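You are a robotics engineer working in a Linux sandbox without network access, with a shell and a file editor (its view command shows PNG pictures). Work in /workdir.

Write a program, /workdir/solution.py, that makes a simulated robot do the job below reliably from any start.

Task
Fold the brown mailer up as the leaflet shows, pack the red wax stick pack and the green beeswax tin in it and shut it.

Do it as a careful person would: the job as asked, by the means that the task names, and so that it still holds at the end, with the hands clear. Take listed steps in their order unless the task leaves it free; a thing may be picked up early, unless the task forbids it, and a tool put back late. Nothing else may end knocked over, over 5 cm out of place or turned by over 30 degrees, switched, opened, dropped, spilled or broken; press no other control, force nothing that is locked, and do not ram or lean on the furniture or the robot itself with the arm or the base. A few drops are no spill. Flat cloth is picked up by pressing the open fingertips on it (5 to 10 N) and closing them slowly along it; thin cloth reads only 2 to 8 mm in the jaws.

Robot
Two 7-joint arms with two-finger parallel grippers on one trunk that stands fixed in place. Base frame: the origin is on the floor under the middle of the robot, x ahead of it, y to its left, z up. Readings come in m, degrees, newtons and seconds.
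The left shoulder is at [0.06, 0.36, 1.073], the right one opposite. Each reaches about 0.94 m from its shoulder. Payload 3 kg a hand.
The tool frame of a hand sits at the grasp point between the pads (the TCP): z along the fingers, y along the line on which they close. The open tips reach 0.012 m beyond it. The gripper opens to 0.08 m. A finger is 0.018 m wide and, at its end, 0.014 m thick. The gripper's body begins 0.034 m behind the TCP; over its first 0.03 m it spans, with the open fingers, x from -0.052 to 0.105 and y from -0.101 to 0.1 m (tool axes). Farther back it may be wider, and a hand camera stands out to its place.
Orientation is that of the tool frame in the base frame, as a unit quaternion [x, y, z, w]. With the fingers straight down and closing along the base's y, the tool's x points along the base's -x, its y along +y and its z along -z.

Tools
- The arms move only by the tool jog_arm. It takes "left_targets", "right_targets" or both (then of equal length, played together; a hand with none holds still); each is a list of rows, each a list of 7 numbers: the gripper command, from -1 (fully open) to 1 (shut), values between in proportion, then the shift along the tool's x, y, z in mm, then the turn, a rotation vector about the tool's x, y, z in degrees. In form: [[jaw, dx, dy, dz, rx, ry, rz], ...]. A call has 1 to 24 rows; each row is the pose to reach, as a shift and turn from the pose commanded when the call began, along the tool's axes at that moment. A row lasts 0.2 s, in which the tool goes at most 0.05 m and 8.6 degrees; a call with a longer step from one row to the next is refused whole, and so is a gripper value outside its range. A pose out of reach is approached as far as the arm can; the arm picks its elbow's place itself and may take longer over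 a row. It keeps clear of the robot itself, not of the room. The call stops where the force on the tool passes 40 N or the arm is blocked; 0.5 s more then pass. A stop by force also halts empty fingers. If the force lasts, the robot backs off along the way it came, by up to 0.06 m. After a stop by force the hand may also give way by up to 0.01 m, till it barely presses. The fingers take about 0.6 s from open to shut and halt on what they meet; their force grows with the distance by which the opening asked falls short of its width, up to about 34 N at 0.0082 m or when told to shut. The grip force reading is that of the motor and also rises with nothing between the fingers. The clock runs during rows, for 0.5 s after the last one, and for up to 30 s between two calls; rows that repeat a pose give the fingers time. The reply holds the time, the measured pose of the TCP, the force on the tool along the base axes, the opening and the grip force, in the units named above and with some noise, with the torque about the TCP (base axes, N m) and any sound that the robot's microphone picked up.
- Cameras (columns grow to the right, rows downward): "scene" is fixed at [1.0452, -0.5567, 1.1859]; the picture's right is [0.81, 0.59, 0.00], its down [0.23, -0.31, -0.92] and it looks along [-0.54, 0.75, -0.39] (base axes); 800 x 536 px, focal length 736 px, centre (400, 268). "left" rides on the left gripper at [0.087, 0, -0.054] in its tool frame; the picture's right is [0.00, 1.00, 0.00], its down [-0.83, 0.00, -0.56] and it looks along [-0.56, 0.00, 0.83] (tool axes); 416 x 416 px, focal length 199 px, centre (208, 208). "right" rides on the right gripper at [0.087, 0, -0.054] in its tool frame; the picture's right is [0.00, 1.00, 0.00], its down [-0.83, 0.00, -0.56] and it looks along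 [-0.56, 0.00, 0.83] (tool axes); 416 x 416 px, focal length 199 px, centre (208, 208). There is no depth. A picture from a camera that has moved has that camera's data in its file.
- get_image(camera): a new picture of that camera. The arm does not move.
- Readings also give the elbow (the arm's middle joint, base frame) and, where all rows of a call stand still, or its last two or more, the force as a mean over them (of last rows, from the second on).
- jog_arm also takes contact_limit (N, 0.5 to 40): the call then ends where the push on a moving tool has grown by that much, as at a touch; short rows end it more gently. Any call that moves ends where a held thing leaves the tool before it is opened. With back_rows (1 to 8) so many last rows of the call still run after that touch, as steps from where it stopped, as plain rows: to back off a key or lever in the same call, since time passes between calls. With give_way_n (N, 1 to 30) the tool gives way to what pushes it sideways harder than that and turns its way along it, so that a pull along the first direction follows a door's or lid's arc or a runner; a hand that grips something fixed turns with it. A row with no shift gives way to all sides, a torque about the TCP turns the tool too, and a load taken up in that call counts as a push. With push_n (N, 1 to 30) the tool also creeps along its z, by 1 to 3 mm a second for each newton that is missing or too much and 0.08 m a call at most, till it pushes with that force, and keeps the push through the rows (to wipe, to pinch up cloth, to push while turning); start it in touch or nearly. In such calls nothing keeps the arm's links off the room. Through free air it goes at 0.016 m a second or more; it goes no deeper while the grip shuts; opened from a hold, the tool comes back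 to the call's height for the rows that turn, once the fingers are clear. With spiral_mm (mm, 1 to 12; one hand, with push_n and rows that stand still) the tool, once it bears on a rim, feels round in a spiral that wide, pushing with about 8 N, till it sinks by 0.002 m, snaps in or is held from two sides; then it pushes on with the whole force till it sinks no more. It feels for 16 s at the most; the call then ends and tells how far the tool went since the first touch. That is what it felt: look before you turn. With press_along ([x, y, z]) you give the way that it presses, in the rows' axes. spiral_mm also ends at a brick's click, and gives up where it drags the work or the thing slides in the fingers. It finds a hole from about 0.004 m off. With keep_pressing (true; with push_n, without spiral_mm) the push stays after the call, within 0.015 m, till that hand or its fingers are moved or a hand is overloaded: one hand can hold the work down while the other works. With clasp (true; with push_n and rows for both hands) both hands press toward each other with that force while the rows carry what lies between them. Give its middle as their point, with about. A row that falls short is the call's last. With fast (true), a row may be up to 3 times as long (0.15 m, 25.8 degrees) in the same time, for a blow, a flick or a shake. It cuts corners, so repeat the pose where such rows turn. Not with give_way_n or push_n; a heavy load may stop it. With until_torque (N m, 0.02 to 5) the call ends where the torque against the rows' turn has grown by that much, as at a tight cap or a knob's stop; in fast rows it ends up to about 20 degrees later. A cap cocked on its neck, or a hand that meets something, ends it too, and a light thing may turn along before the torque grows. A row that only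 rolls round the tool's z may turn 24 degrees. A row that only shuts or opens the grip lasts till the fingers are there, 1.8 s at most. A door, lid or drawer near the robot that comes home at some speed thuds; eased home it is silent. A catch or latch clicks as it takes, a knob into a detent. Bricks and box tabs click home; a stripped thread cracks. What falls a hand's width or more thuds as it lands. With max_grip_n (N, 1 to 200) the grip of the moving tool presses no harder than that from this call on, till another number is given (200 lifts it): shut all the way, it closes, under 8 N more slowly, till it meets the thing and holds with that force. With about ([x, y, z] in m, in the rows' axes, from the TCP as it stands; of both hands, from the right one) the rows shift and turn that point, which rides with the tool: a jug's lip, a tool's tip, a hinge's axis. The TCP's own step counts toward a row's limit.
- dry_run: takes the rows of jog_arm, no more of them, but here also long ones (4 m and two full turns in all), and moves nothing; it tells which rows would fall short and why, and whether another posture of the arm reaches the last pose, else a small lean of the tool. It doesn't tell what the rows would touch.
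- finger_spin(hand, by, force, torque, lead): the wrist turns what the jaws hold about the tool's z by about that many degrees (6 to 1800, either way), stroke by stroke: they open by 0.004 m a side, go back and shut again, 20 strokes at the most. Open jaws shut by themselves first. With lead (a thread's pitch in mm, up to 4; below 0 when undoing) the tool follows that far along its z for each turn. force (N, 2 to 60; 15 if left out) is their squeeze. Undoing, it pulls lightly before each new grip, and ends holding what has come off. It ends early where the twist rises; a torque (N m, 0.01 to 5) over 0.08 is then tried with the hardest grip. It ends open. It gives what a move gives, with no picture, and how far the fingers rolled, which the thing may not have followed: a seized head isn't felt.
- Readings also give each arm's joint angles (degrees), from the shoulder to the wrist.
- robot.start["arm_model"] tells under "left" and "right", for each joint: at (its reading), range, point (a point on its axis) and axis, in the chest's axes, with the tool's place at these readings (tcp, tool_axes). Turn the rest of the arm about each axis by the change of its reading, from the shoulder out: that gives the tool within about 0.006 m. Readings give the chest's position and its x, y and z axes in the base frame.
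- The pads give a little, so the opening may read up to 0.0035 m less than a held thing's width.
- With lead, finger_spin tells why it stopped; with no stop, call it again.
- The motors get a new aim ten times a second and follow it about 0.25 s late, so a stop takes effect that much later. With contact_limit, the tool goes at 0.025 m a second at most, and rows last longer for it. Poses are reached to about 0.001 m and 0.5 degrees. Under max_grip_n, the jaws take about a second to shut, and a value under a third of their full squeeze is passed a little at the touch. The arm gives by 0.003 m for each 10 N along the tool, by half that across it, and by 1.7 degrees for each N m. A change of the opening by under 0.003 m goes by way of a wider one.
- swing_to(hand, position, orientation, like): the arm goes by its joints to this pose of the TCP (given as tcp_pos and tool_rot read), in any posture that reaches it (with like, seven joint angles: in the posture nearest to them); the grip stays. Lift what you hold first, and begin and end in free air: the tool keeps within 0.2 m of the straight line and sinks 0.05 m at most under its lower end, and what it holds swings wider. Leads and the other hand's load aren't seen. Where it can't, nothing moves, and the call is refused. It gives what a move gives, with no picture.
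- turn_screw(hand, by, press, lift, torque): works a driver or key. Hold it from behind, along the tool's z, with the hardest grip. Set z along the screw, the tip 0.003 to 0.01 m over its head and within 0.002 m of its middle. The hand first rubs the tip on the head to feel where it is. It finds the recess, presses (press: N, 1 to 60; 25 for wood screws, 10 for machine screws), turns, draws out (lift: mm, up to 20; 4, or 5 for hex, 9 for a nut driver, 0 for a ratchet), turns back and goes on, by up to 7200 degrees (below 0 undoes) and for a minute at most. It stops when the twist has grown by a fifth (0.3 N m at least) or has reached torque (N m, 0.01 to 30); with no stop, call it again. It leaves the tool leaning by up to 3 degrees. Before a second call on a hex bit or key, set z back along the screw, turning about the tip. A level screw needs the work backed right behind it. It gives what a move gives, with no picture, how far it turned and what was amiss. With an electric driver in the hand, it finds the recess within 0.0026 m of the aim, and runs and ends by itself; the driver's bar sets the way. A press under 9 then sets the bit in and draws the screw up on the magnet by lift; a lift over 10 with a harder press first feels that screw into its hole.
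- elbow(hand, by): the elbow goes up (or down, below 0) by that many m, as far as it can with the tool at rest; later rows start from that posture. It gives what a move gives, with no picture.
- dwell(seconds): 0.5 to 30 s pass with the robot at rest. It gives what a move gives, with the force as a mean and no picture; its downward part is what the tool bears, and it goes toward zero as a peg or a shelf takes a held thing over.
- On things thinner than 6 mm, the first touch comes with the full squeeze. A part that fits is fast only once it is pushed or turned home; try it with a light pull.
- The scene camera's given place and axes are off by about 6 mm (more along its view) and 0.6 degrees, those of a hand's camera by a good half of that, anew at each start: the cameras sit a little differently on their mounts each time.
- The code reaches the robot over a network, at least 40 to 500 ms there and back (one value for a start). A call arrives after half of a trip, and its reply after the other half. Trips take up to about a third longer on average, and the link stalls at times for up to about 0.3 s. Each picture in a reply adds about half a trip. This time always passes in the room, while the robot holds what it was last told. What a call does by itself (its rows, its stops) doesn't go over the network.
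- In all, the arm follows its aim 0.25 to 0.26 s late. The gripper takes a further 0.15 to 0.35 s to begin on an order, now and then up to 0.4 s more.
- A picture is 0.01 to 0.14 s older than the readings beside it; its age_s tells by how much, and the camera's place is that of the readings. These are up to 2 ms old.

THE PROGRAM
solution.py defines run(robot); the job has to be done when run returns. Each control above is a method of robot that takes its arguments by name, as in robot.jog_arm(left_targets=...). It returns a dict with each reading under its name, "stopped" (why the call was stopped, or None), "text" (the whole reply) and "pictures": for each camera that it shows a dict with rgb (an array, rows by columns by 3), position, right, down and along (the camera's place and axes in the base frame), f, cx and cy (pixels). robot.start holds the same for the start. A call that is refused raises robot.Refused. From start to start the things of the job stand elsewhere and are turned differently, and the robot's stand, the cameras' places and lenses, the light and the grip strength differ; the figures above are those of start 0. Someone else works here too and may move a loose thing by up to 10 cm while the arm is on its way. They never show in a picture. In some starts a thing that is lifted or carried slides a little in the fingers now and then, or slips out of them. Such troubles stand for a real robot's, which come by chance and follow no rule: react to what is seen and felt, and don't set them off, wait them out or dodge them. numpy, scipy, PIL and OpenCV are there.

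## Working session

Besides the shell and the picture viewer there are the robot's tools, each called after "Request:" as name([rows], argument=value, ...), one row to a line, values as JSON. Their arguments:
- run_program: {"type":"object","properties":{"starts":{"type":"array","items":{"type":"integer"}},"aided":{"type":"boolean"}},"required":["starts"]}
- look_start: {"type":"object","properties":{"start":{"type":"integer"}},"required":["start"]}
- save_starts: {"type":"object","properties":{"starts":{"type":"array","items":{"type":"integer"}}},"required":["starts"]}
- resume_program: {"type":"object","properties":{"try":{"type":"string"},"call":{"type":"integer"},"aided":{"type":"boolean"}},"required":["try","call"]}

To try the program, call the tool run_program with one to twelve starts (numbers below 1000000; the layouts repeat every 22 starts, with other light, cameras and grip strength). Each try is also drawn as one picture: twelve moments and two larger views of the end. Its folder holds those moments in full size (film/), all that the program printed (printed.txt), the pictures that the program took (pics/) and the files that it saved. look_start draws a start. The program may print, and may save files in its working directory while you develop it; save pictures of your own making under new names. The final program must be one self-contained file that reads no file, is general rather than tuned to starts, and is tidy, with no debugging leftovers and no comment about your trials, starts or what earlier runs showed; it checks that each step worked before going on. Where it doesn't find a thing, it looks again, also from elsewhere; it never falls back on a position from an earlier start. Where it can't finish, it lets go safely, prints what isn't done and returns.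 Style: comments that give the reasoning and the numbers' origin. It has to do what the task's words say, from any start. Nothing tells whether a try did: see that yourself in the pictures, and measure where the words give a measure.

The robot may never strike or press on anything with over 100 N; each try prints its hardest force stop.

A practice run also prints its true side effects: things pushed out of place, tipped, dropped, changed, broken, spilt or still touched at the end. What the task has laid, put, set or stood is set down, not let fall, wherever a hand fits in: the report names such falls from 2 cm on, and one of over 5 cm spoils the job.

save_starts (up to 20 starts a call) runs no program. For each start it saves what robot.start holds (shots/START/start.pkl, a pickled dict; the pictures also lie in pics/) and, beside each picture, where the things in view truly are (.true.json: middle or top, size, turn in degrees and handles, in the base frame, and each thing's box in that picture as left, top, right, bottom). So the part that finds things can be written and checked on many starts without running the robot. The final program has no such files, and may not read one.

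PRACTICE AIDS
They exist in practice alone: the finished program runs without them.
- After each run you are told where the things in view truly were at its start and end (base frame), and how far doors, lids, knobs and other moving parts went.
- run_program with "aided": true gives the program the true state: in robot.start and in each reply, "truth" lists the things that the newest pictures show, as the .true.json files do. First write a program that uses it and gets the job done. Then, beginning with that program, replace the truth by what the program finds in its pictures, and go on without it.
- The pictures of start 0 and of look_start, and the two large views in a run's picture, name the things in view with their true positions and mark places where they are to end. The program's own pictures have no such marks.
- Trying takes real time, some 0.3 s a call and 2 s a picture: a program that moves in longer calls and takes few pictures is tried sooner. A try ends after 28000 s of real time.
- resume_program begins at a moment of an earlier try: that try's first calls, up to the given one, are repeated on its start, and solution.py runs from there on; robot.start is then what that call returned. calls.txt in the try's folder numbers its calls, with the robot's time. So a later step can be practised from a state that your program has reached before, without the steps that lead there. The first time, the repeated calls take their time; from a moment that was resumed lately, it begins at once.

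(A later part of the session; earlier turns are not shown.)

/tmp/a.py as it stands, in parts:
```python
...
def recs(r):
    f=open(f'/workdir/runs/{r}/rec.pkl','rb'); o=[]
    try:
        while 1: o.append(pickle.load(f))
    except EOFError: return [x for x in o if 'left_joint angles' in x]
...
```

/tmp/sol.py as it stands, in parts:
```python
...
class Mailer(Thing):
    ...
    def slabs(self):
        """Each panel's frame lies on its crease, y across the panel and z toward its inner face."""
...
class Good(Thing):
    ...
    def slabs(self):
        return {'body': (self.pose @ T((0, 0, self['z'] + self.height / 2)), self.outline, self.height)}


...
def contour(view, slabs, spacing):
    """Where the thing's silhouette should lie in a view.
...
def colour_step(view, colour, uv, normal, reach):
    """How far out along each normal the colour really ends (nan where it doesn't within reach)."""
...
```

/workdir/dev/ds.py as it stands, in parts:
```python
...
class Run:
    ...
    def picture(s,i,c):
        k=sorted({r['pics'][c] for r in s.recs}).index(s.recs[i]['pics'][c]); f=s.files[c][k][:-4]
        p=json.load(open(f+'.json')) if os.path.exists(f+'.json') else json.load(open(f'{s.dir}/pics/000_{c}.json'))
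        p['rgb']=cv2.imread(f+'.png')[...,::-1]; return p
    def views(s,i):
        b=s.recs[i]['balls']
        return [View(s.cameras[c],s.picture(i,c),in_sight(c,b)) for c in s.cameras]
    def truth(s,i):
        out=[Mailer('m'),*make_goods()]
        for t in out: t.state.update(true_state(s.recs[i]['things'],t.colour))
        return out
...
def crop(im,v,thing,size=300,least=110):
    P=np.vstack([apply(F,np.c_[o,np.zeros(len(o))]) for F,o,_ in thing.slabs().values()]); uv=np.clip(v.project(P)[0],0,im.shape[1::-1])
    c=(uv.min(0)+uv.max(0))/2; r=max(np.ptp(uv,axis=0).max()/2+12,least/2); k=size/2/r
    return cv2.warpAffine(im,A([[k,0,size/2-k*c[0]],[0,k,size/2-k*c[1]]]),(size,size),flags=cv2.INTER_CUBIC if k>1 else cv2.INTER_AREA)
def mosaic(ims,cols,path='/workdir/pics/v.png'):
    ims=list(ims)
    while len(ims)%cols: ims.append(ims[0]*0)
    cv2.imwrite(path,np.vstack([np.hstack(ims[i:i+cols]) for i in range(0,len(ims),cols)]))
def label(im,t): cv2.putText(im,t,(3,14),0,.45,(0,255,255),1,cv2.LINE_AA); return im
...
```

```bash
cd /workdir/runs; for s in 1 5 6 8 16 18 19 3; do echo "#### $s $(tail -1 078_start$s/log.txt)"; grep -nE "TROUBLE|NOT DONE|LOST|BIG|STOP|heard|slid |held back|moved" 078_start$s/log.txt | grep -v "heard: *click$" | cut -c1-170; done
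```

```text
#### 1 real 1939 cpu 112
1:  <0> see red LOST q0.00,0 moved err(-569.9,16.6,-13.0)
2:  <0> see red q1.00,132 moved err(-1.4,0.0,0.2)
3:  <0> see green LOST q0.00,0 moved err(742.4,-94.3,-0.0)
4:  <0> see green q0.96,101 moved err(0.7,0.1,0.0)
26:[29] 68s held back [8.9 0.6] [-36.2  53.1  40.3 102.2 -48.8  43.4  17.3] r(-32,477,15|-0,-0,0)  box(43,251,71)
27:TROUBLE a hand is held back
28:  [31] STOP stopped in row 2 (right hand): the force on the tool changed by as much as was asked; the commanded pose now l
35:  <8> see red q0.96,127 err(1.0,-6.1,1.1) BIG
37:  <9> see red q0.98,65 err(0.7,-6.6,1.1) BIG
42:  <10> see red q0.95,126 err(1.0,-6.5,1.3) BIG
56:  <12> see red q0.98,64 err(2.6,-8.7,-1.0) BIG
60:  <13> see red q0.98,65 err(1.1,-7.0,0.6) BIG
66:  <14> see red q0.98,65 err(0.8,-6.9,1.1) BIG
72:  <15> see red q0.98,97 err(1.0,-7.0,0.9) BIG
75:  <16> see red q0.98,96 err(0.8,-7.1,0.7) BIG
79:  <17> see red q0.98,65 err(0.8,-6.8,1.0) BIG
84:  <18> see red q0.81,47 err(0.9,-6.5,1.2) BIG
107:  <24> see red q0.97,96 err(1.2,-6.4,0.4) BIG
134:  <31> see red q0.92,88 err(0.6,-6.6,0.3) BIG
143:  <33> see red q0.98,46 err(0.8,-5.9,1.7) BIG
152:  <35> see red q1.00,37 err(0.7,-5.1,0.6) BIG
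156:  <36> see red q1.00,36 err(0.7,-6.2,0.9) BIG
162:  <37> see red q1.00,34 err(0.7,-6.4,0.7) BIG
169:  [374] STOP stopped in row 4 (left hand): the held thing left the tool; the commanded pose is now the measured one
206:   slid 0.5 [ 0.7  0.5  0.3 -0.7] [ 1.1  1.4 -0.6]
214:  <47> see red q1.00,42 err(1.3,6.0,-0.1) BIG
216:  <48> see red q1.00,41 err(1.4,7.0,-2.1) BIG
222:   slid -0.0 [ 0.9 -0.8  0.8  1. ] [0.1 0.1 0.8]
#### 5 real 2204 cpu 150
1:  <0> see red LOST q0.00,0 moved err(84.6,-637.4,80.0)
2:  <0> see red q0.99,167 moved err(1.7,-1.3,-1.0)
3:  <0> see green LOST q0.00,0 moved err(181.4,332.9,0.0)
4:  <0> see green q0.85,53 moved err(0.3,2.1,0.0)
8:  <2> see green q0.70,194 moved err(1.1,0.9,0.0)
11:  <2> see green q0.73,202 moved err(1.8,0.4,0.0)
29:  [30] STOP stopped in row 5 (left hand): limit at 40 N 
48:  <9> see green q0.74,75 moved err(0.3,1.0,0.0)
61:  <13> see green q1.00,36 err(4.2,-0.6,0.0) BIG
93:  <22> see green q0.96,64 err(4.3,-1.6,0.0) BIG
110:  <26> see green q0.89,39 err(5.9,-0.9,0.0) BIG
123:TROUBLE the mailer is out of reach
163:  <35> see brown q0.75,178 err(-6.3,0.5,-0.4) BIG
176:  [400] STOP stopped in row 5 (right hand): the held thing left the tool; the commanded pose is now the measured one
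177:  [401] STOP stopped in row 1 (right hand): the held thing left the tool; the commanded pose is now the measured one
200:   slid -0.9 [ 0.9 -0.9 -0.7  0.7] [-1.2  1.7  0.6]
204:  <45> see green q0.80,28 moved err(2.0,-0.8,0.0)
214:   slid -0.1 [ 0.8 -0.1  1.1  0.2] [-0.3 -0.2  0.9]
#### 6 real 2120 cpu 178
1:  <0> see red LOST q0.00,0 moved err(-336.4,-115.8,3.0)
2:  <0> see red LOST q0.38,30 moved err(-28.2,-6.2,-40.4)
3:  <0> see green LOST q0.00,0 moved err(-370.7,-495.9,0.0)
4:  <0> see green q0.89,75 moved err(-2.5,0.2,-0.0)
7:  <2> see red LOST q0.00,0 moved err(300.0,-11.7,-42.0)
8:  <2> see red q0.87,411 moved err(-3.2,2.6,-3.3) BIG
11:  <2> see red q0.84,398 err(-2.5,3.2,-2.9) BIG
71:  <13> see green q1.00,36 err(-2.1,3.5,-0.0) BIG
84:  <16> see green q0.93,90 err(-1.6,3.8,-0.0) BIG
102:  <21> see green q0.89,64 err(-3.0,2.9,-0.0) BIG
129:  <28> see green q0.90,65 err(-1.4,3.9,-0.0) BIG
134:TROUBLE the mailer is out of reach
155:  <30> see green q0.92,33 err(-2.5,4.1,-0.0) BIG
159:  <31> see green q0.92,33 err(-2.2,3.8,-0.0) BIG
165:  <32> see green q0.88,61 err(-2.2,3.7,-0.0) BIG
196:  <35> see green q0.89,64 err(-1.8,3.9,-0.0) BIG
230:  [460] heard: thud
231:  [460] STOP stopped (right hand): the held thing left the tool; the commanded pose is now the measured one
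232:TROUBLE stopped (right hand): the held thing left the tool; the commanded pose is now the measured one
253:   slid -1.0 [ 0.8  1.   1.2 -0.9] [ 0.1 -1.5 -2.3]
267:   slid 0.4 [ 0.8  1.1 -0.4  0.5] [-0.3 -0.3  0.4]
#### 8 real 2054 cpu 118
1:  <0> see red LOST q0.00,0 moved err(516.0,257.9,9.0)
2:  <0> see red q0.96,127 moved err(-0.9,0.1,1.3)
3:  <0> see green LOST q0.00,0 moved err(-444.2,-106.9,-0.0)
4:  <0> see green q1.00,48 moved err(0.7,-1.0,-0.0)
23:  [21] STOP stopped in row 5 (left hand): limit at 40 N 
33:  <5> see red q0.79,104 moved err(-1.2,2.8,0.1)
34:  <6> see red q0.68,90 moved err(-1.5,3.2,-0.1)
154:  [392] STOP stopped in row 5 (right hand): the held thing left the tool; the commanded pose is now the measured one
171:  <40> see red q0.74,98 moved err(-1.2,-1.1,-0.4)
172:  <41> see red q0.67,89 moved err(-1.4,2.6,0.2)
178:   slid -1.1 [ 0.9 -1.1 -0.7 -0.9] [-2.2  1.3 -0.6]
186:  <45> see red q1.00,32 err(1.9,5.0,1.2) BIG
187:  <46> see green q0.76,55 moved err(1.7,-3.1,-0.0)
188:TROUBLE the beeswax tin is not where it was
195:  <50> see red q0.97,33 err(5.1,3.9,0.8) BIG
197:  <51> see red q0.97,33 err(4.9,5.3,0.9) BIG
203:   slid -1.6 [ 0.8 -1.6 -0.4 -1.9] [-1.2 -0.5 -1.4]
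#### 16 real 1924 cpu 126
1:  <0> see red LOST q0.00,0 moved err(-506.4,43.6,-27.0)
2:  <0> see red q1.00,132 moved err(0.4,-0.1,-0.1)
3:  <0> see green LOST q0.00,0 moved err(-113.5,-347.2,0.0)
4:  <0> see green q0.71,41 moved err(-5.1,-1.6,0.0) BIG
8:  <2> see green q0.74,203 moved err(-5.9,-0.3,0.0) BIG
11:  <2> see green q0.77,212 moved err(-3.4,-0.2,0.0)
30:  [31] STOP stopped in row 3 (left hand): limit at 40 N 
40:  <6> see green q0.71,67 moved err(0.3,0.8,0.0)
61:  <13> see green q1.00,36 err(-4.0,2.1,0.0) BIG
98:  <23> see red q0.98,65 err(3.0,4.8,-0.5) BIG
110:  <26> see green q0.95,62 err(-4.6,0.6,0.0) BIG
135:  <32> see green q1.00,36 err(-4.0,0.9,0.0) BIG
147:  [345] STOP stopped in row 4 (left hand): the held thing left the tool; the commanded pose is now the measured one
148:  [346] STOP stopped in row 1 (left hand): the held thing left the tool; the commanded pose is now the measured one
150:  [348] STOP stopped in row 4 (left hand): the held thing left the tool; the commanded pose is now the measured one
168:  [391] STOP stopped in row 5 (right hand): the held thing left the tool; the commanded pose is now the measured one
169:  [392] STOP stopped in row 1 (right hand): the held thing left the tool; the commanded pose is now the measured one
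193:   slid 0.0 [ 1.  -0.  -0.5  0.9] [ 1.1 -1.4 -0.1]
197:  <44> see green q1.00,27 moved err(-3.3,0.2,0.0)
207:   slid -1.3 [ 1.  -1.3  0.8  0.3] [-1.6 -0.3 -0.2]
#### 18 real 1917 cpu 116
1:  <0> see red LOST q0.00,0 moved err(588.1,335.1,8.0)
2:  <0> see red q0.91,128 moved err(1.0,-0.2,-0.2)
3:  <0> see green LOST q0.00,0 moved err(393.1,-287.6,-0.0)
4:  <0> see green q0.81,77 moved err(3.2,-0.9,0.0)
34:  [53] STOP stopped in row 10 (right hand): the held thing left the tool; the commanded pose is now the measured one
35:TROUBLE stopped in row 10 (right hand): the held thing left the tool; the commanded pose is now the measured one
51:  <13> see green q0.90,45 err(2.5,4.1,0.0) BIG
55:  <14> see green q1.00,33 err(1.9,4.4,0.0) BIG
60:  <15> see green q0.83,60 err(2.6,3.3,0.0) BIG
66:  <16> see green q0.82,59 err(2.1,4.0,0.0) BIG
84:  <21> see green q1.00,36 err(2.0,4.0,0.0) BIG
88:  <22> see green q1.00,72 err(1.4,5.0,0.0) BIG
91:  <23> see green q0.87,72 err(1.5,6.1,0.0) BIG
97:  <24> see green q0.88,65 err(2.0,4.0,0.0) BIG
106:  <26> see green q1.00,54 err(1.5,3.9,0.0) BIG
118:  <29> see green q1.00,36 err(1.5,3.7,0.0) BIG
146:  [349] STOP stopped in row 5 (left hand): the held thing left the tool; the commanded pose is now the measured one
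152:  <35> see brown q0.90,341 moved err(0.6,0.1,-0.2)
191:   slid 2.2 [ 0.9  2.2 -0.5 -0.3] [ 1.   1.5 -1.1]
205:   slid -0.8 [ 0.8 -0.8  0.7 -0.9] [ 0.1  0.4 -0.4]
#### 19 real 1968 cpu 129
1:  <0> see red LOST q0.00,0 moved err(565.0,103.1,-11.0)
2:  <0> see red q0.98,129 moved err(-0.7,-4.2,0.4) BIG
3:  <0> see green LOST q0.00,0 moved err(-273.9,276.2,-0.0)
4:  <0> see green q1.00,36 moved err(4.2,7.8,0.0) BIG
8:  <2> see green q0.81,205 moved err(1.0,-0.7,0.0)
35:  <7> see green q0.81,54 err(2.0,3.7,0.0) BIG
54:  <13> see green q0.97,35 err(1.5,4.0,0.0) BIG
64:  <15> see green q0.94,101 err(4.0,0.9,0.0) BIG
68:  <16> see green q0.95,103 err(4.2,1.3,0.0) BIG
81:  <19> see red q0.84,111 err(-2.3,3.5,-0.7) BIG
84:  <20> see red q0.78,100 moved err(-2.2,4.0,-0.8) BIG
88:  <21> see green q0.98,51 err(2.7,3.4,0.0) BIG
91:  <22> see green q1.00,36 err(1.9,4.2,0.0) BIG
100:  <24> see green q1.00,36 err(1.4,3.8,0.0) BIG
109:  <26> see red q0.93,100 err(-4.1,-3.0,-2.3) BIG
115:  <27> see red q0.83,86 err(-5.1,-3.7,-2.8) BIG
123:TROUBLE the mailer is out of reach
130:  <30> see green q0.97,35 err(1.7,3.9,0.0) BIG
134:  <31> see green q1.00,36 err(2.3,4.1,0.0) BIG
140:  <32> see red q0.85,127 err(-4.1,0.2,-0.7) BIG
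155:  [354] STOP stopped in row 4 (left hand): the held thing left the tool; the commanded pose is now the measured one
173:  [397] STOP stopped in row 5 (right hand): the held thing left the tool; the commanded pose is now the measured one
177:  [401] STOP stopped in row 4 (right hand): the held thing left the tool; the commanded pose is now the measured one
181:  <37> see green q0.76,39 moved err(3.8,2.6,0.0) BIG
194:   slid -2.5 [ 0.9 -2.5  0.4  0.7] [-1.9  1.6  0.8]
203:  <45> see red q0.98,51 err(0.5,4.6,-0.9) BIG
208:  [457] heard: thud
209:  [457] STOP stopped (left hand): the held thing left the tool; the commanded pose is now the measured one
210:TROUBLE stopped (left hand): the held thing left the tool; the commanded pose is now the measured one
236:  <57> see red q0.98,51 err(0.5,4.2,-0.6) BIG
242:   slid -3.5 [1.  2.3 2.7 0.1] [0.5 1.2 0.9]
#### 3 real 1991 cpu 144
1:  <0> see red LOST q0.00,0 moved err(-396.0,283.3,-68.0)
2:  <0> see red q0.97,118 moved err(2.9,0.4,0.5)
3:  <0> see green LOST q0.00,0 moved err(173.5,343.0,0.0)
4:  <0> see green q1.00,36 moved err(1.5,-2.8,-0.0)
153:  <34> see brown q0.86,344 moved err(-0.4,1.9,0.2)
167:  [388] STOP stopped in row 3 (right hand): the held thing left the tool; the commanded pose is now the measured one
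171:  <36> see brown LOST q0.45,120 moved err(11.6,1.8,0.0)
185:  [421] heard: thud
186:  [421] STOP stopped (left hand): the held thing left the tool; the commanded pose is now the measured one
187:TROUBLE stopped (left hand): the held thing left the tool; the commanded pose is now the measured one
218:   slid -1.5 [0.9 1.5 1.2 0.8] [ 1.1 -1.4  0.4]
232:   slid -1.4 [ 0.9 -1.4 -1.3 -0.9] [-0.3 -0.4 -0.7]
```

```bash
cd /workdir/runs; tail -32 078_start12/log.txt | cut -c1-200
```

```text
  <10> see red q1.00,63 err(3.7,-2.1,-0.8) BIG
[92] 171s squeeze 6.9 l(1.0,99,7.0|-3,5,20) r(-0.3,-60,0.4|0,-10,2) F=101 box(0,1,0)
[94] 175s toggled l(1.2,100,7.1|-3,6,20) r(-0.3,-46,49|3,-14,5) F=78 box(0,1,0) t29
[96] 182s 78 l(1.2,100,7.3|-4,5,21) r(-0.7,20,94|0,-2,-0) F=70 B=-3 lid=3 box(0,0,0) t76
  <11> see brown q0.74,322 err(0.4,0.8,-0.3) B0/-1 tilt37/37
[101] 188s after l(0.6,162,220|0,1,0) r(0.3,-121,220|0,0,1) B=-1 lid=1 box(0,-0,0) t37
[101] CHECKPOINT 2
[101] == raise_back m23 ['left', 1, -1] [486. -16. -50.] real 476
  routes [('left', 65, 0, 0), ('right', 51, 0, 0)]
  <12> see brown LOST q0.51,270 moved err(-0.1,-0.0,-0.3) F80/70
TROUBLE the mailer is not where it was
  <13> see brown LOST q0.52,272 moved err(-0.2,-0.0,-0.3) F79/70
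  routes [('left', 105, 0, 0), ('right', 106, 0, 0)]
  <14> see brown q0.62,343 moved err(-0.4,-0.1,-0.3)
  <14> see green q0.88,63 err(-5.6,1.9,-0.0) BIG
   here [485. -16. -50.] [27, 23, 29]
[116] == raise_back m23 ['left', 1, -1] [485. -16. -50.] real 528
  routes [('left', 124, 0, 0), ('right', 105, 0, 0)]
  <15> see brown LOST q0.51,270 moved err(0.0,-0.1,-0.3) F80/70
  <15> see green q0.82,59 err(-6.1,2.1,-0.0) BIG
[127] 238s side l(-0.5,200,240|-0,0,0) r(177,7.0,5.9|-1,-4,21) B=35 box(-0,0,0)
[131] 250s 126 l(-0.7,-68,142|0,0,1) r(177,7.2,5.9|-1,-3,21) B=128 lid=7 T=2 box(-0,0,0)
  <16> see brown LOST q0.54,171 moved err(0.4,-0.5,-0.4) F80/69 B68/68 tilt0/0
  routes [('left', 123, 0, 0), ('right', 65, 70, 0)]
  <17> see brown LOST q0.51,302 moved err(-0.6,-0.2,-0.3) F79/69 B68/68 tilt0/0
  routes [('left', 89, 0, 0), ('right', 139, 0, 0)]
  <18> see brown LOST q0.54,579 moved err(0.2,-0.4,-0.4) F79/69 B68/68 tilt0/0
  routes [('left', 89, 0, 0), ('right', 138, 0, 0)]
  <19> see brown LOST q0.55,890 moved err(0.2,-0.4,-0.4) F79/69 B68/68 tilt0/0
GAVE UP Stop('the mailer is nowhere to be seen')
[156] 296s END l(-130,184,250|-0,-0,1) r(162,-59,250|-0,0,0) B=68 lid=1 box(-0,0,0)
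real 704 cpu 102
```

```bash
cd /workdir/dev; cat > w9.py <<'E'
"""python3 w9.py colour size run:idx ...  - picture with contour matches, and the colour map"""
from ds import *
ims=[]; col=sys.argv[1]; size=int(sys.argv[2])
for n,i in [a.split(':') for a in sys.argv[3:]]:
    r=Run(n.replace('.','_start')); i=int(i); r.views(0)
    for k,e in r.recs[i]['errors'].items(): r.cameras[k].error=e
    t={x.colour:x for x in r.truth(i)}[col]
    if os.environ.get('MINE') or not t.state.get('x'): t.state=[x for x in r.recs[i]['tracks'] if x[0]==col][-1][4]
    for v in r.views(i):
        im=np.ascontiguousarray(r.picture(i,v.camera.name)['rgb'][...,::-1]); m=np.repeat(np.clip(40+150*v.maps[col],0,255).astype(np.uint8)[...,None],3,2).copy()
        _,_,uv,nn=contour(v,list(t.slabs().values()),8); e=colour_step(v,col,uv,nn,4) if len(uv) else []
        for p,x in zip(uv,e): cv2.circle(m,tuple(np.round(p*8).astype(int)),8,(0,255,0) if abs(x)<2 else (255,200,0) if abs(x)<9 else (0,0,255),-1,shift=3)
        ims+=[label(crop(im,v,t,size,70),f'{n}:{i} {v.camera.grey}'),crop(m,v,t,size,70)]
mosaic(ims,6)
E
python3 w9.py brown 260 078.12:5 078.12:12 078.12:17; grep "see brown" ../runs/078_start12/log.txt | head -8; for s in 1 5 6 8 9 16 18 19 3; do echo $s $(grep -o "see brown[ LOST]* q[0-9.]*" ../runs/078_start$s/log.txt | sed 's/.*q0*//' | tr '\n' ' '); done
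```

```text
  <2> see brown q0.67,1033 moved err(0.2,-0.8,-0.4)
  <3> see brown q0.64,300 moved err(0.2,-0.8,-0.4)
  <4> see brown q0.64,331 moved err(0.1,-0.5,-0.2) F68/69
  <8> see brown q0.61,313 moved err(0.3,-0.6,-0.2) F79/69
  <9> see brown q0.61,340 moved err(0.7,-1.2,-0.2) F78/68
  <10> see brown q0.76,318 err(0.5,-1.2,-0.2) F77/68
  <11> see brown q0.74,322 err(0.4,0.8,-0.3) B0/-1 tilt37/37
  <12> see brown LOST q0.51,270 moved err(-0.1,-0.0,-0.3) F80/70
1 .97 .97 .96 .91 .80 .85 .93 .98 .87 .92 .87 .85 .79 .79 .93 .85 .94 .93 .92 .93 .91 .84 .79 .87 .87 .90 .87 .82 .86 .93 .93 .96 .94 .93 .94 .94 .93 .95 .96 1.00
5 .97 .96 .94 .96 .92 .85 .89 .84 .88 .90 .92 .85 .98 .97 .92 .90 .90 .93 .90 .90 .97 .91 .97 .92 .93 .91 .97 .75 .96 .98 .94 .96 .95 .94 .94 .95 .94 .97 .98 1.00
6 .97 .97 .94 .97 .97 .91 .94 .87 .88 .91 .93 .92 .94 .94 .91 .86 .93 .93 .89 .90 .95 .94 .95 .90 .92 .90 .94 .87 .96 .98 .95 .96 .98 .96 .95 .94 .96 .96 .96 .95 .99
8 .93 .88 .90 .94 .93 .87 .89 .87 .85 .84 .85 .84 .88 .86 .84 .87 .82 .84 .82 .85 .92 .93 .87 .92 .81 .89 .80 .91 .95 .90 .92 .87 .83 .89 .92 .95 .87 .92 .86 .84
9 .64 .61 .63 .56 .59 .71 .64 .49 .49 .55 .49 .62 .63 .50 .61 .78 .53 .67 .69 .65 .77 .74 .65 .53 .66 .62 .61 .62 .60 .64 .61 .70 .10 .09 .70 .09 .66 .63 .59 .60 .71 .75 .65 .69 .62 .71 .63 .72 .62 .72
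16 .96 .96 .93 .97 .98 .89 .90 .88 .94 .93 .94 .93 .95 .96 .92 .90 .89 .92 .90 .93 .97 .96 .89 .91 .88 .96 .94 .97 .98 .98 .98 .97 .96 .96 .97 .94 .92 .92 .97
18 .91 .90 .91 .96 .94 .96 .84 .95 .89 .88 .86 .86 .91 .92 .90 .87 .87 .84 .89 .86 .86 .93 .92 .86 .93 .88 .89 .90 .88 .95 .92 .96 .96 .98 .91 .97 .93 1.00
19 .94 .96 .95 .97 .88 .84 .83 .82 .83 .84 .88 .77 .94 .95 .91 .91 .88 .92 .89 .92 .95 .92 .96 .92 .96 .97 .94 .89 .95 .96 .94 .94 .93 .88 .86 .97 .97 .93 .96 .96 .95 .97 .99
3 .92 .89 .88 .96 .98 .84 .94 .91 .92 .92 .92 .91 .91 .90 .81 .81 .84 .87 .86 .86 .89 .89 .86 .93 .87 .88 .86 .87 .45 .83 .89 .86 .86 .91 .90 .92 .91 .86 .94 .91 .94 .92 .99
```

View /workdir/pics/v.png

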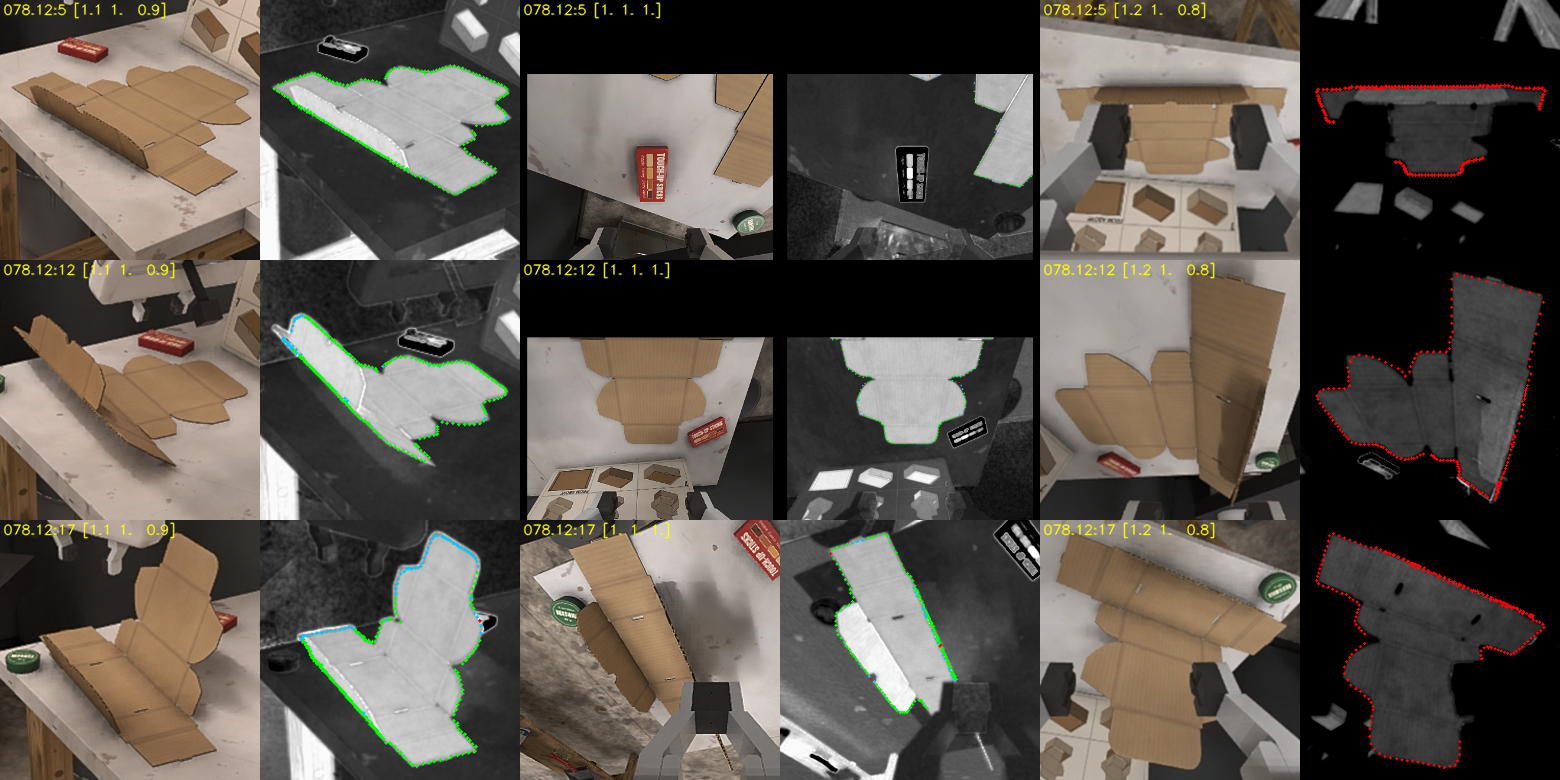

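```bash
cd /workdir/runs; grep -vE "routes|BIG|spot|here" 078_start9/log.txt | sed -n '/square_walls/,$p' | cut -c1-210 | head -90
```

```text
[323] == square_walls m32 ['left', -1] [591. -18. -76.] real 1264
  <40> see brown LOST q0.10,41 moved err(-101.4,67.6,-28.1)
  <41> see brown LOST q0.09,37 moved err(-101.2,67.6,-28.2)
  <42> see brown q0.70,377 err(-0.6,0.4,0.4)
[337] == square_walls m32 ['left', -1] [591. -18. -76.] real 1305
  <43> see brown LOST q0.09,39 moved err(-101.0,66.9,-28.2)
[348] 666s front up l(-35,-64,45|0,0,0) r(160,0.7,5.8|0,-4,21) F=86 box(1,1,-0)
[351] 674s back up l(-25,63,197|-0,-0,0) r(160,0.8,5.8|0,-4,21) B=90 box(1,1,-0)
  <44> see brown q0.66,246 moved err(-2.3,0.2,0.4) F90/86 B89/89
[357] 678s after l(-24,93,247|1,0,0) r(162,-2.6,98|0,-0,0)  box(1,-0,-0)
[357] CHECKPOINT 10
[357] == roll_side m30 ['left', -1, False] [591. -17. -76.] real 1372
  <45> see brown q0.63,243 moved err(-1.0,0.8,0.2)
[379] 720s squeeze 6.5 l(-249,-22,1.1|-11,-1,4) r(159,1.1,5.7|4,-5,25)  box(0,0,-0)
[381] 724s toggled l(-232,-22,42|-13,-1,10) r(159,1.2,5.7|5,-6,25) lwt=7 liw=36 box(1,0,-0)
[385] 735s 3/4 l(-121,-22,80|-2,-0,0) r(159,1.6,5.6|4,-5,26) B=86 low=9 lwt=2 liw=93 row=2 box(1,0,-0) t3
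[386] 737s level l(-72,-22,54|-2,-1,1) r(159,1.7,5.6|4,-5,25) B=89 low=12 lwt=9 liw=141 row=-0 box(1,0,-0)
[388] 742s down l(-68,-22,32|-1,0,1) r(205,-2.4,46|1,1,0) B=87 low=1 lwt=6 liw=145 box(4,0,-0)
[392] 750s pinch 8.2 l(-69,-22,25|-0,0,0) r(205,-2.4,46|0,0,0) lfe=95 low=4 lwt=1 liw=89 box(12,1,1)
[394] 753s bear 8.2 c0 l(-69,-22,16|0,-0,2) r(205,-2.4,46|0,0,0) lfe=93 low=-0 liw=94 box(12,1,1)
[395] 755s bear 8.2 c0 l(-68,-22,15|-0,0,7) r(205,-2.5,46|-0,0,0) lfe=96 liw=95 box(12,1,1)
[396] 756s bear 8.2 c0 l(-69,-22,15|0,1,11) r(205,-2.5,46|-0,0,0) lwt=-1 box(12,1,1)
[397] 758s bear 8.2 c0 l(-69,-22,14|1,-1,14) r(205,-2.6,46|-0,0,0)  box(12,1,1)
[398] 760s bear 8.2 c0 l(-66,-21,14|-0,-2,23) r(205,-2.7,46|0,0,0) lfe=101 liw=99 box(12,1,1)
[399] 761s bear 8.2 c0 l(-66,-21,14|1,-0,27) r(205,-2.7,46|-0,-0,-0)  box(12,1,1)
[400] 762s bear 8.2 c0 l(-66,-21,14|2,2,28) r(205,-2.7,46|-0,0,-0)  box(12,1,1)
[401] 764s bear 8.2 c0 l(-66,-22,14|-1,-0,31) r(205,-2.8,46|0,-0,0) lfe=103 box(12,1,1)
[408] 776s pinch 8.1 l(-68,-21,25|-0,0,0) r(205,-2.4,46|-0,0,0) lfe=92 low=4 liw=89 box(13,1,1)
[410] 779s bear 8.1 c0 l(-69,-21,16|-0,-0,1) r(205,-2.4,46|-0,0,0) lfe=90 low=0 liw=91 box(14,1,1)
[411] 780s bear 8.1 c0 l(-69,-21,15|0,0,6) r(205,-2.5,46|0,-0,0)  box(14,1,-0)
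[412] 782s bear 8.1 c0 l(-68,-21,15|-0,1,10) r(205,-2.5,46|0,-0,0) lfe=92 liw=94 box(14,1,-0)
[413] 784s bear 8.1 c0 l(-67,-21,14|1,-1,16) r(205,-2.6,46|0,0,0) lfe=95 liw=96 box(14,1,-0)
[414] 785s bear 8.1 c0 l(-66,-21,14|-1,-1,23) r(205,-2.7,46|-0,-0,-0) lfe=98 box(14,1,-0)
[415] 786s bear 8.1 c0 l(-66,-21,14|1,1,25) r(205,-2.7,46|0,0,-0)  box(14,1,-0)
[416] 788s bear 8.1 c0 l(-67,-21,14|2,1,27) r(205,-2.7,46|-0,-0,0)  box(14,1,-0)
[417] 789s bear 8.1 c0 l(-66,-21,14|-0,1,30) r(205,-2.8,46|0,-0,-0)  box(14,1,-0)
[424] 801s pinch 9.9 l(-69,-22,25|0,-0,0) r(205,-2.4,46|-0,0,-0) lfe=90 low=4 liw=89 box(14,1,-0)
[426] 804s bear 9.9 c0 l(-69,-22,16|-0,-0,1) r(205,-2.4,46|-0,-0,-0) low=0 liw=91 box(14,1,-0)
[427] 806s bear 9.9 c0 l(-69,-22,15|-0,-1,4) r(205,-2.4,46|-0,0,0)  box(14,1,-0)
[428] 807s bear 9.9 c0 l(-69,-22,14|-0,-1,9) r(205,-2.5,46|-0,-0,0) liw=93 box(14,1,-0)
[429] 809s bear 9.9 c0 l(-67,-22,14|-1,-1,15) r(205,-2.6,46|-0,0,0) lfe=92 box(14,1,-0)
[430] 810s bear 9.9 c0 l(-67,-22,14|-2,2,24) r(205,-2.7,46|0,-0,0)  box(14,1,-0)
[431] 812s bear 9.9 c0 l(-68,-22,14|-0,1,28) r(205,-2.7,46|-0,-0,0) liw=94 box(14,1,-0)
[432] 813s bear 9.9 c0 l(-68,-22,14|-0,2,28) r(205,-2.7,46|0,-0,-0)  box(14,1,-0)
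[433] 814s bear 9.9 c0 l(-68,-21,14|-0,-1,30) r(205,-2.8,46|-0,-0,-0)  box(14,1,-0)
[440] 826s pinch 7.8 l(-70,-21,26|-0,-0,-0) r(205,-2.4,46|0,-0,0) B=86 lfe=90 low=4 liw=89 box(14,1,-0)
[442] 829s bear 7.8 c0 l(-69,-21,16|-0,-0,1) r(205,-2.4,46|0,-0,-0) low=0 liw=91 box(14,1,-1)
[443] 831s bear 7.8 c0 l(-70,-21,14|0,-0,2) r(205,-2.4,46|0,-0,-0)  box(14,0,-1)
[444] 832s bear 7.8 c0 l(-70,-21,14|-1,1,10) r(205,-2.5,46|0,-0,-0)  box(14,0,-1)
[445] 834s bear 7.8 c0 l(-69,-21,14|-3,-1,16) r(205,-2.6,46|0,-0,0) lfe=92 box(14,0,-1)
[446] 835s bear 7.8 c0 l(-69,-21,14|-1,1,22) r(205,-2.7,46|0,0,-0) liw=93 box(14,0,-1)
[447] 837s bear 7.8 c0 l(-69,-20,14|-4,-1,28) r(205,-2.8,46|-0,-0,0)  box(14,0,-1)
[448] 838s bear 7.8 c0 l(-70,-21,14|1,2,26) r(205,-2.7,46|0,-0,-0)  box(14,0,-1) t1
[449] 840s bear 7.8 c0 l(-70,-20,14|1,1,31) r(205,-2.8,46|0,0,0) F=87 box(15,-0,-1)
[457] 848s after l(-67,-22,98|-0,-0,-1) r(205,-2.5,46|0,-0,1) lfe=90 low=4 liw=89 box(15,-0,-1)
NOT DONE the left side wall
TROUBLE the mailer is out of reach
  <47> see brown q0.60,343 moved err(-1.3,0.3,0.1)
[463] == drag_by_front m22 ['right', 1] [595. -31. -77.] real 1657
  <48> see brown q0.71,352 err(-0.5,0.5,-0.1) F91/86
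[471] 882s dragged r(9.4,-54,42|-0,-0,0)  box(-17,-1,2)
  <49> see brown q0.75,383 err(0.4,0.3,-0.3) F90/86
[476] == roll_side m30 ['left', -1, False] [591. -15. -75.] real 1692
  <50> see brown q0.65,220 moved err(0.7,0.0,-0.4)
[491] 913s 3/4 l(-122,-24,79|-0,0,0) r(159,1.0,6.0|2,-6,22) low=6 liw=96 box(-1,-0,0)
[492] 916s level l(-72,-23,54|-0,0,-0) r(159,1.1,6.0|2,-5,21) low=9 liw=143 box(-1,-0,0)
[494] 920s down l(-69,-21,33|-0,-0,1) r(206,-0.2,47|-1,-0,1) B=84 low=4 liw=146 box(2,-1,-1)
[498] 927s pinch 8.1 l(-69,-20,25|-0,0,0) r(206,-0.1,47|0,0,-0) lfe=95 low=5 liw=89 box(11,1,1)
[500] 930s bear 8.1 c0 l(-69,-22,17|-0,1,2) r(206,-0.1,47|0,0,-0) lfe=92 low=-0 liw=95 box(12,2,1)
[501] 931s bear 8.1 c0 l(-68,-22,16|0,-0,7) r(206,-0.2,47|-0,0,-0) lfe=94 liw=96 box(12,2,1)
[502] 933s bear 8.1 c0 l(-69,-21,16|1,-1,11) r(206,-0.3,47|-0,-0,-0) lfe=92 box(12,2,1)
[503] 935s bear 8.1 c0 l(-68,-21,15|1,1,16) r(206,-0.3,47|-0,-0,0) lfe=95 liw=98 box(12,2,1)
[504] 936s bear 8.1 c0 l(-66,-21,14|1,1,21) r(206,-0.4,47|-0,-0,0) lfe=99 liw=100 box(12,2,1)
[505] 938s bear 8.1 c0 l(-66,-21,14|1,-0,27) r(206,-0.5,47|-0,-0,0)  box(12,2,1)
[506] 939s bear 8.1 c0 l(-66,-21,14|1,-1,28) r(206,-0.5,47|0,0,-0) lfe=101 box(12,2,1)
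[507] 940s bear 8.1 c0 l(-65,-21,14|1,-1,30) r(206,-0.5,47|0,-0,0)  box(12,2,1)
[514] 952s pinch 8.0 l(-69,-22,24|-0,0,0) r(206,-0.1,47|0,0,0) lfe=91 low=4 liw=89 box(12,2,1)
[516] 955s bear 8.0 c0 l(-68,-22,17|-0,0,2) r(206,-0.2,47|-0,-0,0) low=-0 liw=92 box(13,2,1)
[517] 957s bear 8.0 c0 l(-68,-21,16|0,-0,6) r(206,-0.2,47|0,0,-0)  box(13,2,1)
[518] 958s bear 8.0 c0 l(-69,-22,15|0,1,11) r(206,-0.3,47|-0,-0,0) liw=94 box(13,2,1)
[519] 960s bear 8.0 c0 l(-67,-21,14|0,-2,15) r(206,-0.3,47|0,-0,0) lfe=95 liw=96 box(13,2,1)
[520] 961s bear 8.0 c0 l(-67,-21,14|-0,-0,22) r(206,-0.4,47|-0,0,-0)  box(13,2,1)
[521] 963s bear 8.0 c0 l(-67,-21,14|2,2,25) r(206,-0.4,47|-0,0,0)  box(13,2,1)
[522] 964s bear 8.0 c0 l(-66,-20,14|-2,-4,33) r(206,-0.6,47|0,-0,-0) lfe=98 liw=98 box(13,2,1)
[523] 966s bear 8.0 c0 l(-66,-21,14|2,3,28) r(206,-0.4,47|0,-1,0)  box(13,2,1)
[530] 977s pinch 9.4 l(-69,-22,26|-0,-0,0) r(206,-0.1,47|-0,-0,-0) F=86 lfe=90 low=4 liw=89 box(13,2,0)
[532] 980s bear 9.4 c0 l(-69,-22,16|-0,0,2) r(206,-0.2,47|0,-0,0) low=-0 liw=92 box(13,2,0)
[533] 982s bear 9.4 c0 l(-69,-22,15|-0,-1,6) r(206,-0.2,47|0,0,-0)  box(13,2,0)
[534] 983s bear 9.4 c0 l(-68,-22,15|-0,-1,10) r(206,-0.3,47|-0,-0,-0) liw=94 box(13,2,0)
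[535] 985s bear 9.4 c0 l(-68,-22,14|-1,0,17) r(206,-0.3,47|-0,0,-0) lfe=92 box(13,2,0)
```

```bash
cd /workdir/runs; for s in 078_start{1,5,6,8,9,16,18,19,3} 077_start{7,11,15,3,0,2,4,14}; do echo "$s"; grep -E "squeeze|toggled|3/4|level|\] [0-9]+s down|== roll" $s/log.txt | sed -n '/== roll/,$p' | grep -E "3/4|level" | sed -E 's/^\[[0-9]+\] [0-9]+s //; s/ [lr]\([0-9.,-]+\|[0-9,-]+\) ([lr]\([0-9.,-]+\|[0-9,-]+\))//' | cut -c1-100 | paste -sd'|' | cut -c1-330; done
```

```text
078_start1
3/4 B=86 low=58 lwt=8 liw=69 row=2 box(-0,1,0) t2|level B=88 lbe=90 low=90 lwt=12 liw=89 row=-0 box(-0,1,0)|3/4 row=67 rwt=9 riw=62 box(1,1,-1)|level rbe=90 row=90 rwt=12 riw=88 box(1,1,-1)
078_start5
3/4 B=88 low=61 lwt=8 liw=66 row=2 box(-1,0,0) t2|level B=90 low=90 lwt=12 liw=88 row=-0 box(-1,0,0)|3/4 row=63 rwt=10 riw=66 box(2,-0,1)|level row=90 rwt=12 riw=88 box(2,-0,1)
078_start6
3/4 B=87 low=60 liw=64 row=2 box(2,1,0) t2|level B=89 lbe=90 low=90 lwt=12 liw=88 row=-0 box(2,1,0)|3/4 row=66 rwt=9 riw=64 box(3,0,0)|level rbe=90 row=90 rwt=12 riw=86 box(3,0,0)
078_start8
3/4 B=88 low=63 lwt=8 liw=62 row=2 box(-0,0,-0) t2|level B=90 lbe=90 low=90 lwt=12 liw=86 row=-0 box(-0,0,-0)|3/4 row=62 riw=67 box(1,0,-1)|level row=90 riw=89 box(1,0,-1)
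078_start9
3/4 B=86 low=9 lwt=2 liw=93 row=2 box(1,0,-0) t3|level B=89 low=12 lwt=9 liw=141 row=-0 box(1,0,-0)|3/4 low=6 liw=96 box(-1,-0,0)|level low=9 liw=143 box(-1,-0,0)|3/4 low=6 liw=95 box(-0,-1,-0)|level low=9 liw=142 box(-0,-1,-0)|  <53> see brown q0.71,235 err(-2.4,0.6,0.6) low3/4 lwt-0/-2 liw88/89|3/4 low=6 liw=97 box(-0,1,-0)|le
078_start16
3/4 B=87 low=61 lwt=8 liw=64 row=2 box(0,1,-0) t2|level B=89 lbe=90 low=90 lwt=12 liw=88 row=-0 box(0,2,-0)|3/4 row=63 rwt=10 riw=66 box(2,1,-0)|level row=90 rwt=12 riw=87 box(2,1,-0)
078_start18
3/4 B=87 low=64 liw=62 row=2 box(-1,1,-1) t1|level low=90 lwt=12 liw=86 row=-0 box(-1,1,-1)|3/4 row=64 rwt=10 riw=67 box(1,2,0)|level row=90 rwt=12 riw=89 box(1,2,0)
078_start19
3/4 B=87 low=63 lwt=8 liw=62 row=2 box(0,0,0) t2|level B=89 lbe=90 low=90 lwt=12 liw=88 row=-0 box(0,0,0)|3/4 row=65 rwt=9 riw=66 box(1,0,1)|level row=90 rwt=12 riw=88 box(1,0,1)
078_start3
3/4 B=86 low=53 liw=75 row=3 box(1,-1,1) t3|level B=89 low=86 liw=92 row=-0 box(1,-1,1)|3/4 row=67 rwt=10 riw=61 box(2,-1,1)|level row=90 rwt=14 riw=85 box(2,-1,1)
077_start7
3/4 B=86 low=60 lwt=8 liw=67 row=2 box(0,1,-0) t2|level B=88 lbe=90 low=90 lwt=11 liw=90 row=-0 box(0,1,-0)|3/4 row=65 rwt=10 riw=67 box(3,1,-0)|level rbe=90 row=90 rwt=12 riw=88 box(3,2,-0)
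077_start11
3/4 B=88 low=64 lwt=8 liw=60 row=2 box(-1,-0,-0) t2|level B=90 low=90 lwt=12 liw=90 row=-0 box(-1,-0,-0)|3/4 row=65 rwt=9 riw=63 box(2,1,-0)|level row=90 rwt=13 riw=85 box(2,1,-0)
077_start15
3/4 B=86 low=61 lwt=8 liw=66 row=3 box(0,-0,0) t3|level B=89 low=90 lwt=11 liw=88 row=-0 box(-1,0,0)|3/4 row=66 rwt=9 riw=62 box(1,1,0)|level row=90 rwt=12 riw=86 box(1,1,0)
077_start3
3/4 B=87 low=49 lwt=9 liw=82 row=3 box(-1,1,-0) t3|level B=90 low=89 liw=91 row=-0 box(-1,1,-0)|3/4 row=65 rwt=10 riw=65 box(2,1,-0)|level rbe=90 row=90 rwt=12 riw=88 box(2,1,-0)
077_start0
3/4 B=87 low=59 lwt=8 liw=67 row=2 box(1,0,1) t2|level B=89 lbe=90 low=90 lwt=12 liw=90 row=-0 box(1,1,1)|3/4 row=66 rwt=9 riw=63 box(3,1,0)|level row=90 rwt=13 riw=86 box(3,1,0)
077_start2
3/4 B=87 low=58 lwt=9 liw=69 row=3 box(2,1,0) t3|level B=90 lbe=90 low=90 lwt=12 liw=88 row=-0 box(2,1,0)
077_start4
3/4 B=88 low=71 lwt=7 liw=50 row=2 box(-1,1,-0) t2|level B=90 low=90 lwt=14 liw=87 row=-0 box(-1,1,-0)|3/4 row=66 rwt=9 riw=62 box(1,2,-0)|level row=90 rwt=12 riw=90 box(1,2,-0)
077_start14
3/4 B=88 low=63 lwt=8 liw=64 row=2 box(-1,2,0) t2|level B=90 low=90 lwt=12 liw=85 row=-0 box(-1,2,0)|3/4 row=65 rwt=9 riw=61 box(1,1,0)|level row=90 rwt=12 riw=88 box(1,1,0)
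```

```bash
cd /workdir; grep -vE "routes|BIG|spot|here" runs/078_start1/log.txt | sed -n '/== roll_side/,/after/p' | cut -c1-170 | head -24
```

```text
[338] == roll_side m30 ['left', -1, False] [596. -59. -84.] real 1229
  <37> see brown q0.86,316 err(1.3,-0.0,-0.4)
[359] 653s squeeze 6.4 l(-250,-21,0.5|-12,-4,5) r(159,1.5,5.9|6,-2,23)  box(-0,1,-1)
[361] 657s toggled l(-232,-21,42|-13,-3,10) r(159,1.6,5.9|6,-3,23) lwt=7 liw=39 box(-0,1,-1)
[365] 668s 3/4 l(-121,-22,80|0,0,0) r(159,1.7,5.9|4,-2,23) B=86 low=58 lwt=8 liw=69 row=2 box(-0,1,0) t2
[366] 670s level l(-72,-22,53|-1,0,1) r(159,1.7,5.9|5,-1,23) B=88 lbe=90 low=90 lwt=12 liw=89 row=-0 box(-0,1,0)
[368] 674s down l(-70,-22,33|-0,-0,-1) r(205,0.8,46|0,-0,-1) lfe=89 low=87 lwt=9 liw=126 box(1,1,-1)
[372] 683s pinch 12.7 l(-70,-22,25|-2,-0,6) r(205,0.7,46|-0,0,-0) low=90 lwt=46 box(13,2,0)
  [374] STOP stopped in row 4 (left hand): the held thing left the tool; the commanded pose is now the measured one
[375] 688s bear 9.9 c0 l(-70,-22,21|1,1,6) r(205,0.8,46|-0,-1,-1) lwt=59 liw=120 box(14,2,0)
[376] 690s bear 9.9 c0 l(-70,-21,21|-2,-2,12) r(205,0.6,46|0,-0,-0) lwt=61 liw=118 box(15,2,0)
[377] 691s bear 10.0 c0 l(-70,-21,19|-1,-0,16) r(205,0.6,46|0,-0,0) B=86 lwt=77 liw=102 box(15,2,0) t1
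  [378] heard: click
[378] 693s bear 10.2 c1 l(-70,-21,18|-2,-1,20) r(205,0.8,46|0,0,0) lwt=86 liw=94 box(15,2,0) t1
  <38> see brown q0.93,351 err(-1.0,-0.0,0.6)
[384] 699s after l(-69,-22,103|-1,1,0) r(205,1.0,46|0,-0,0)  box(16,0,-1)
[384] == roll_side m28 ['right', 1, True] [598. -74. -84.] real 1373
  <39> see brown q0.93,303 err(-0.3,0.1,0.6)
[405] 734s squeeze 6.4 l(-129,-20,61|-6,-2,22) r(251,-22,0.5|11,0,3) lfe=91 lwt=93 liw=87 box(1,1,-1)
[407] 738s toggled l(-130,-20,61|-6,-2,22) r(232,-22,43|9,-2,7) rwt=11 riw=35 box(1,1,-1)
[411] 748s 3/4 l(-129,-20,61|-5,-1,21) r(119,-22,72|2,-1,2) row=67 rwt=9 riw=62 box(1,1,-1)
[412] 750s level l(-129,-20,61|-5,-2,23) r(72,-22,53|2,0,1) rbe=90 row=90 rwt=12 riw=88 box(1,1,-1)
[414] 754s down l(-179,-23,102|-0,-1,0) r(69,-20,34|-0,-0,0) lfe=89 rfe=89 row=87 rwt=9 riw=126 box(-2,1,0)
[418] 762s pinch 15.4 l(-179,-23,102|-0,-0,0) r(68,-21,28|3,1,7) row=90 rwt=38 riw=129 box(-14,1,-1)
```

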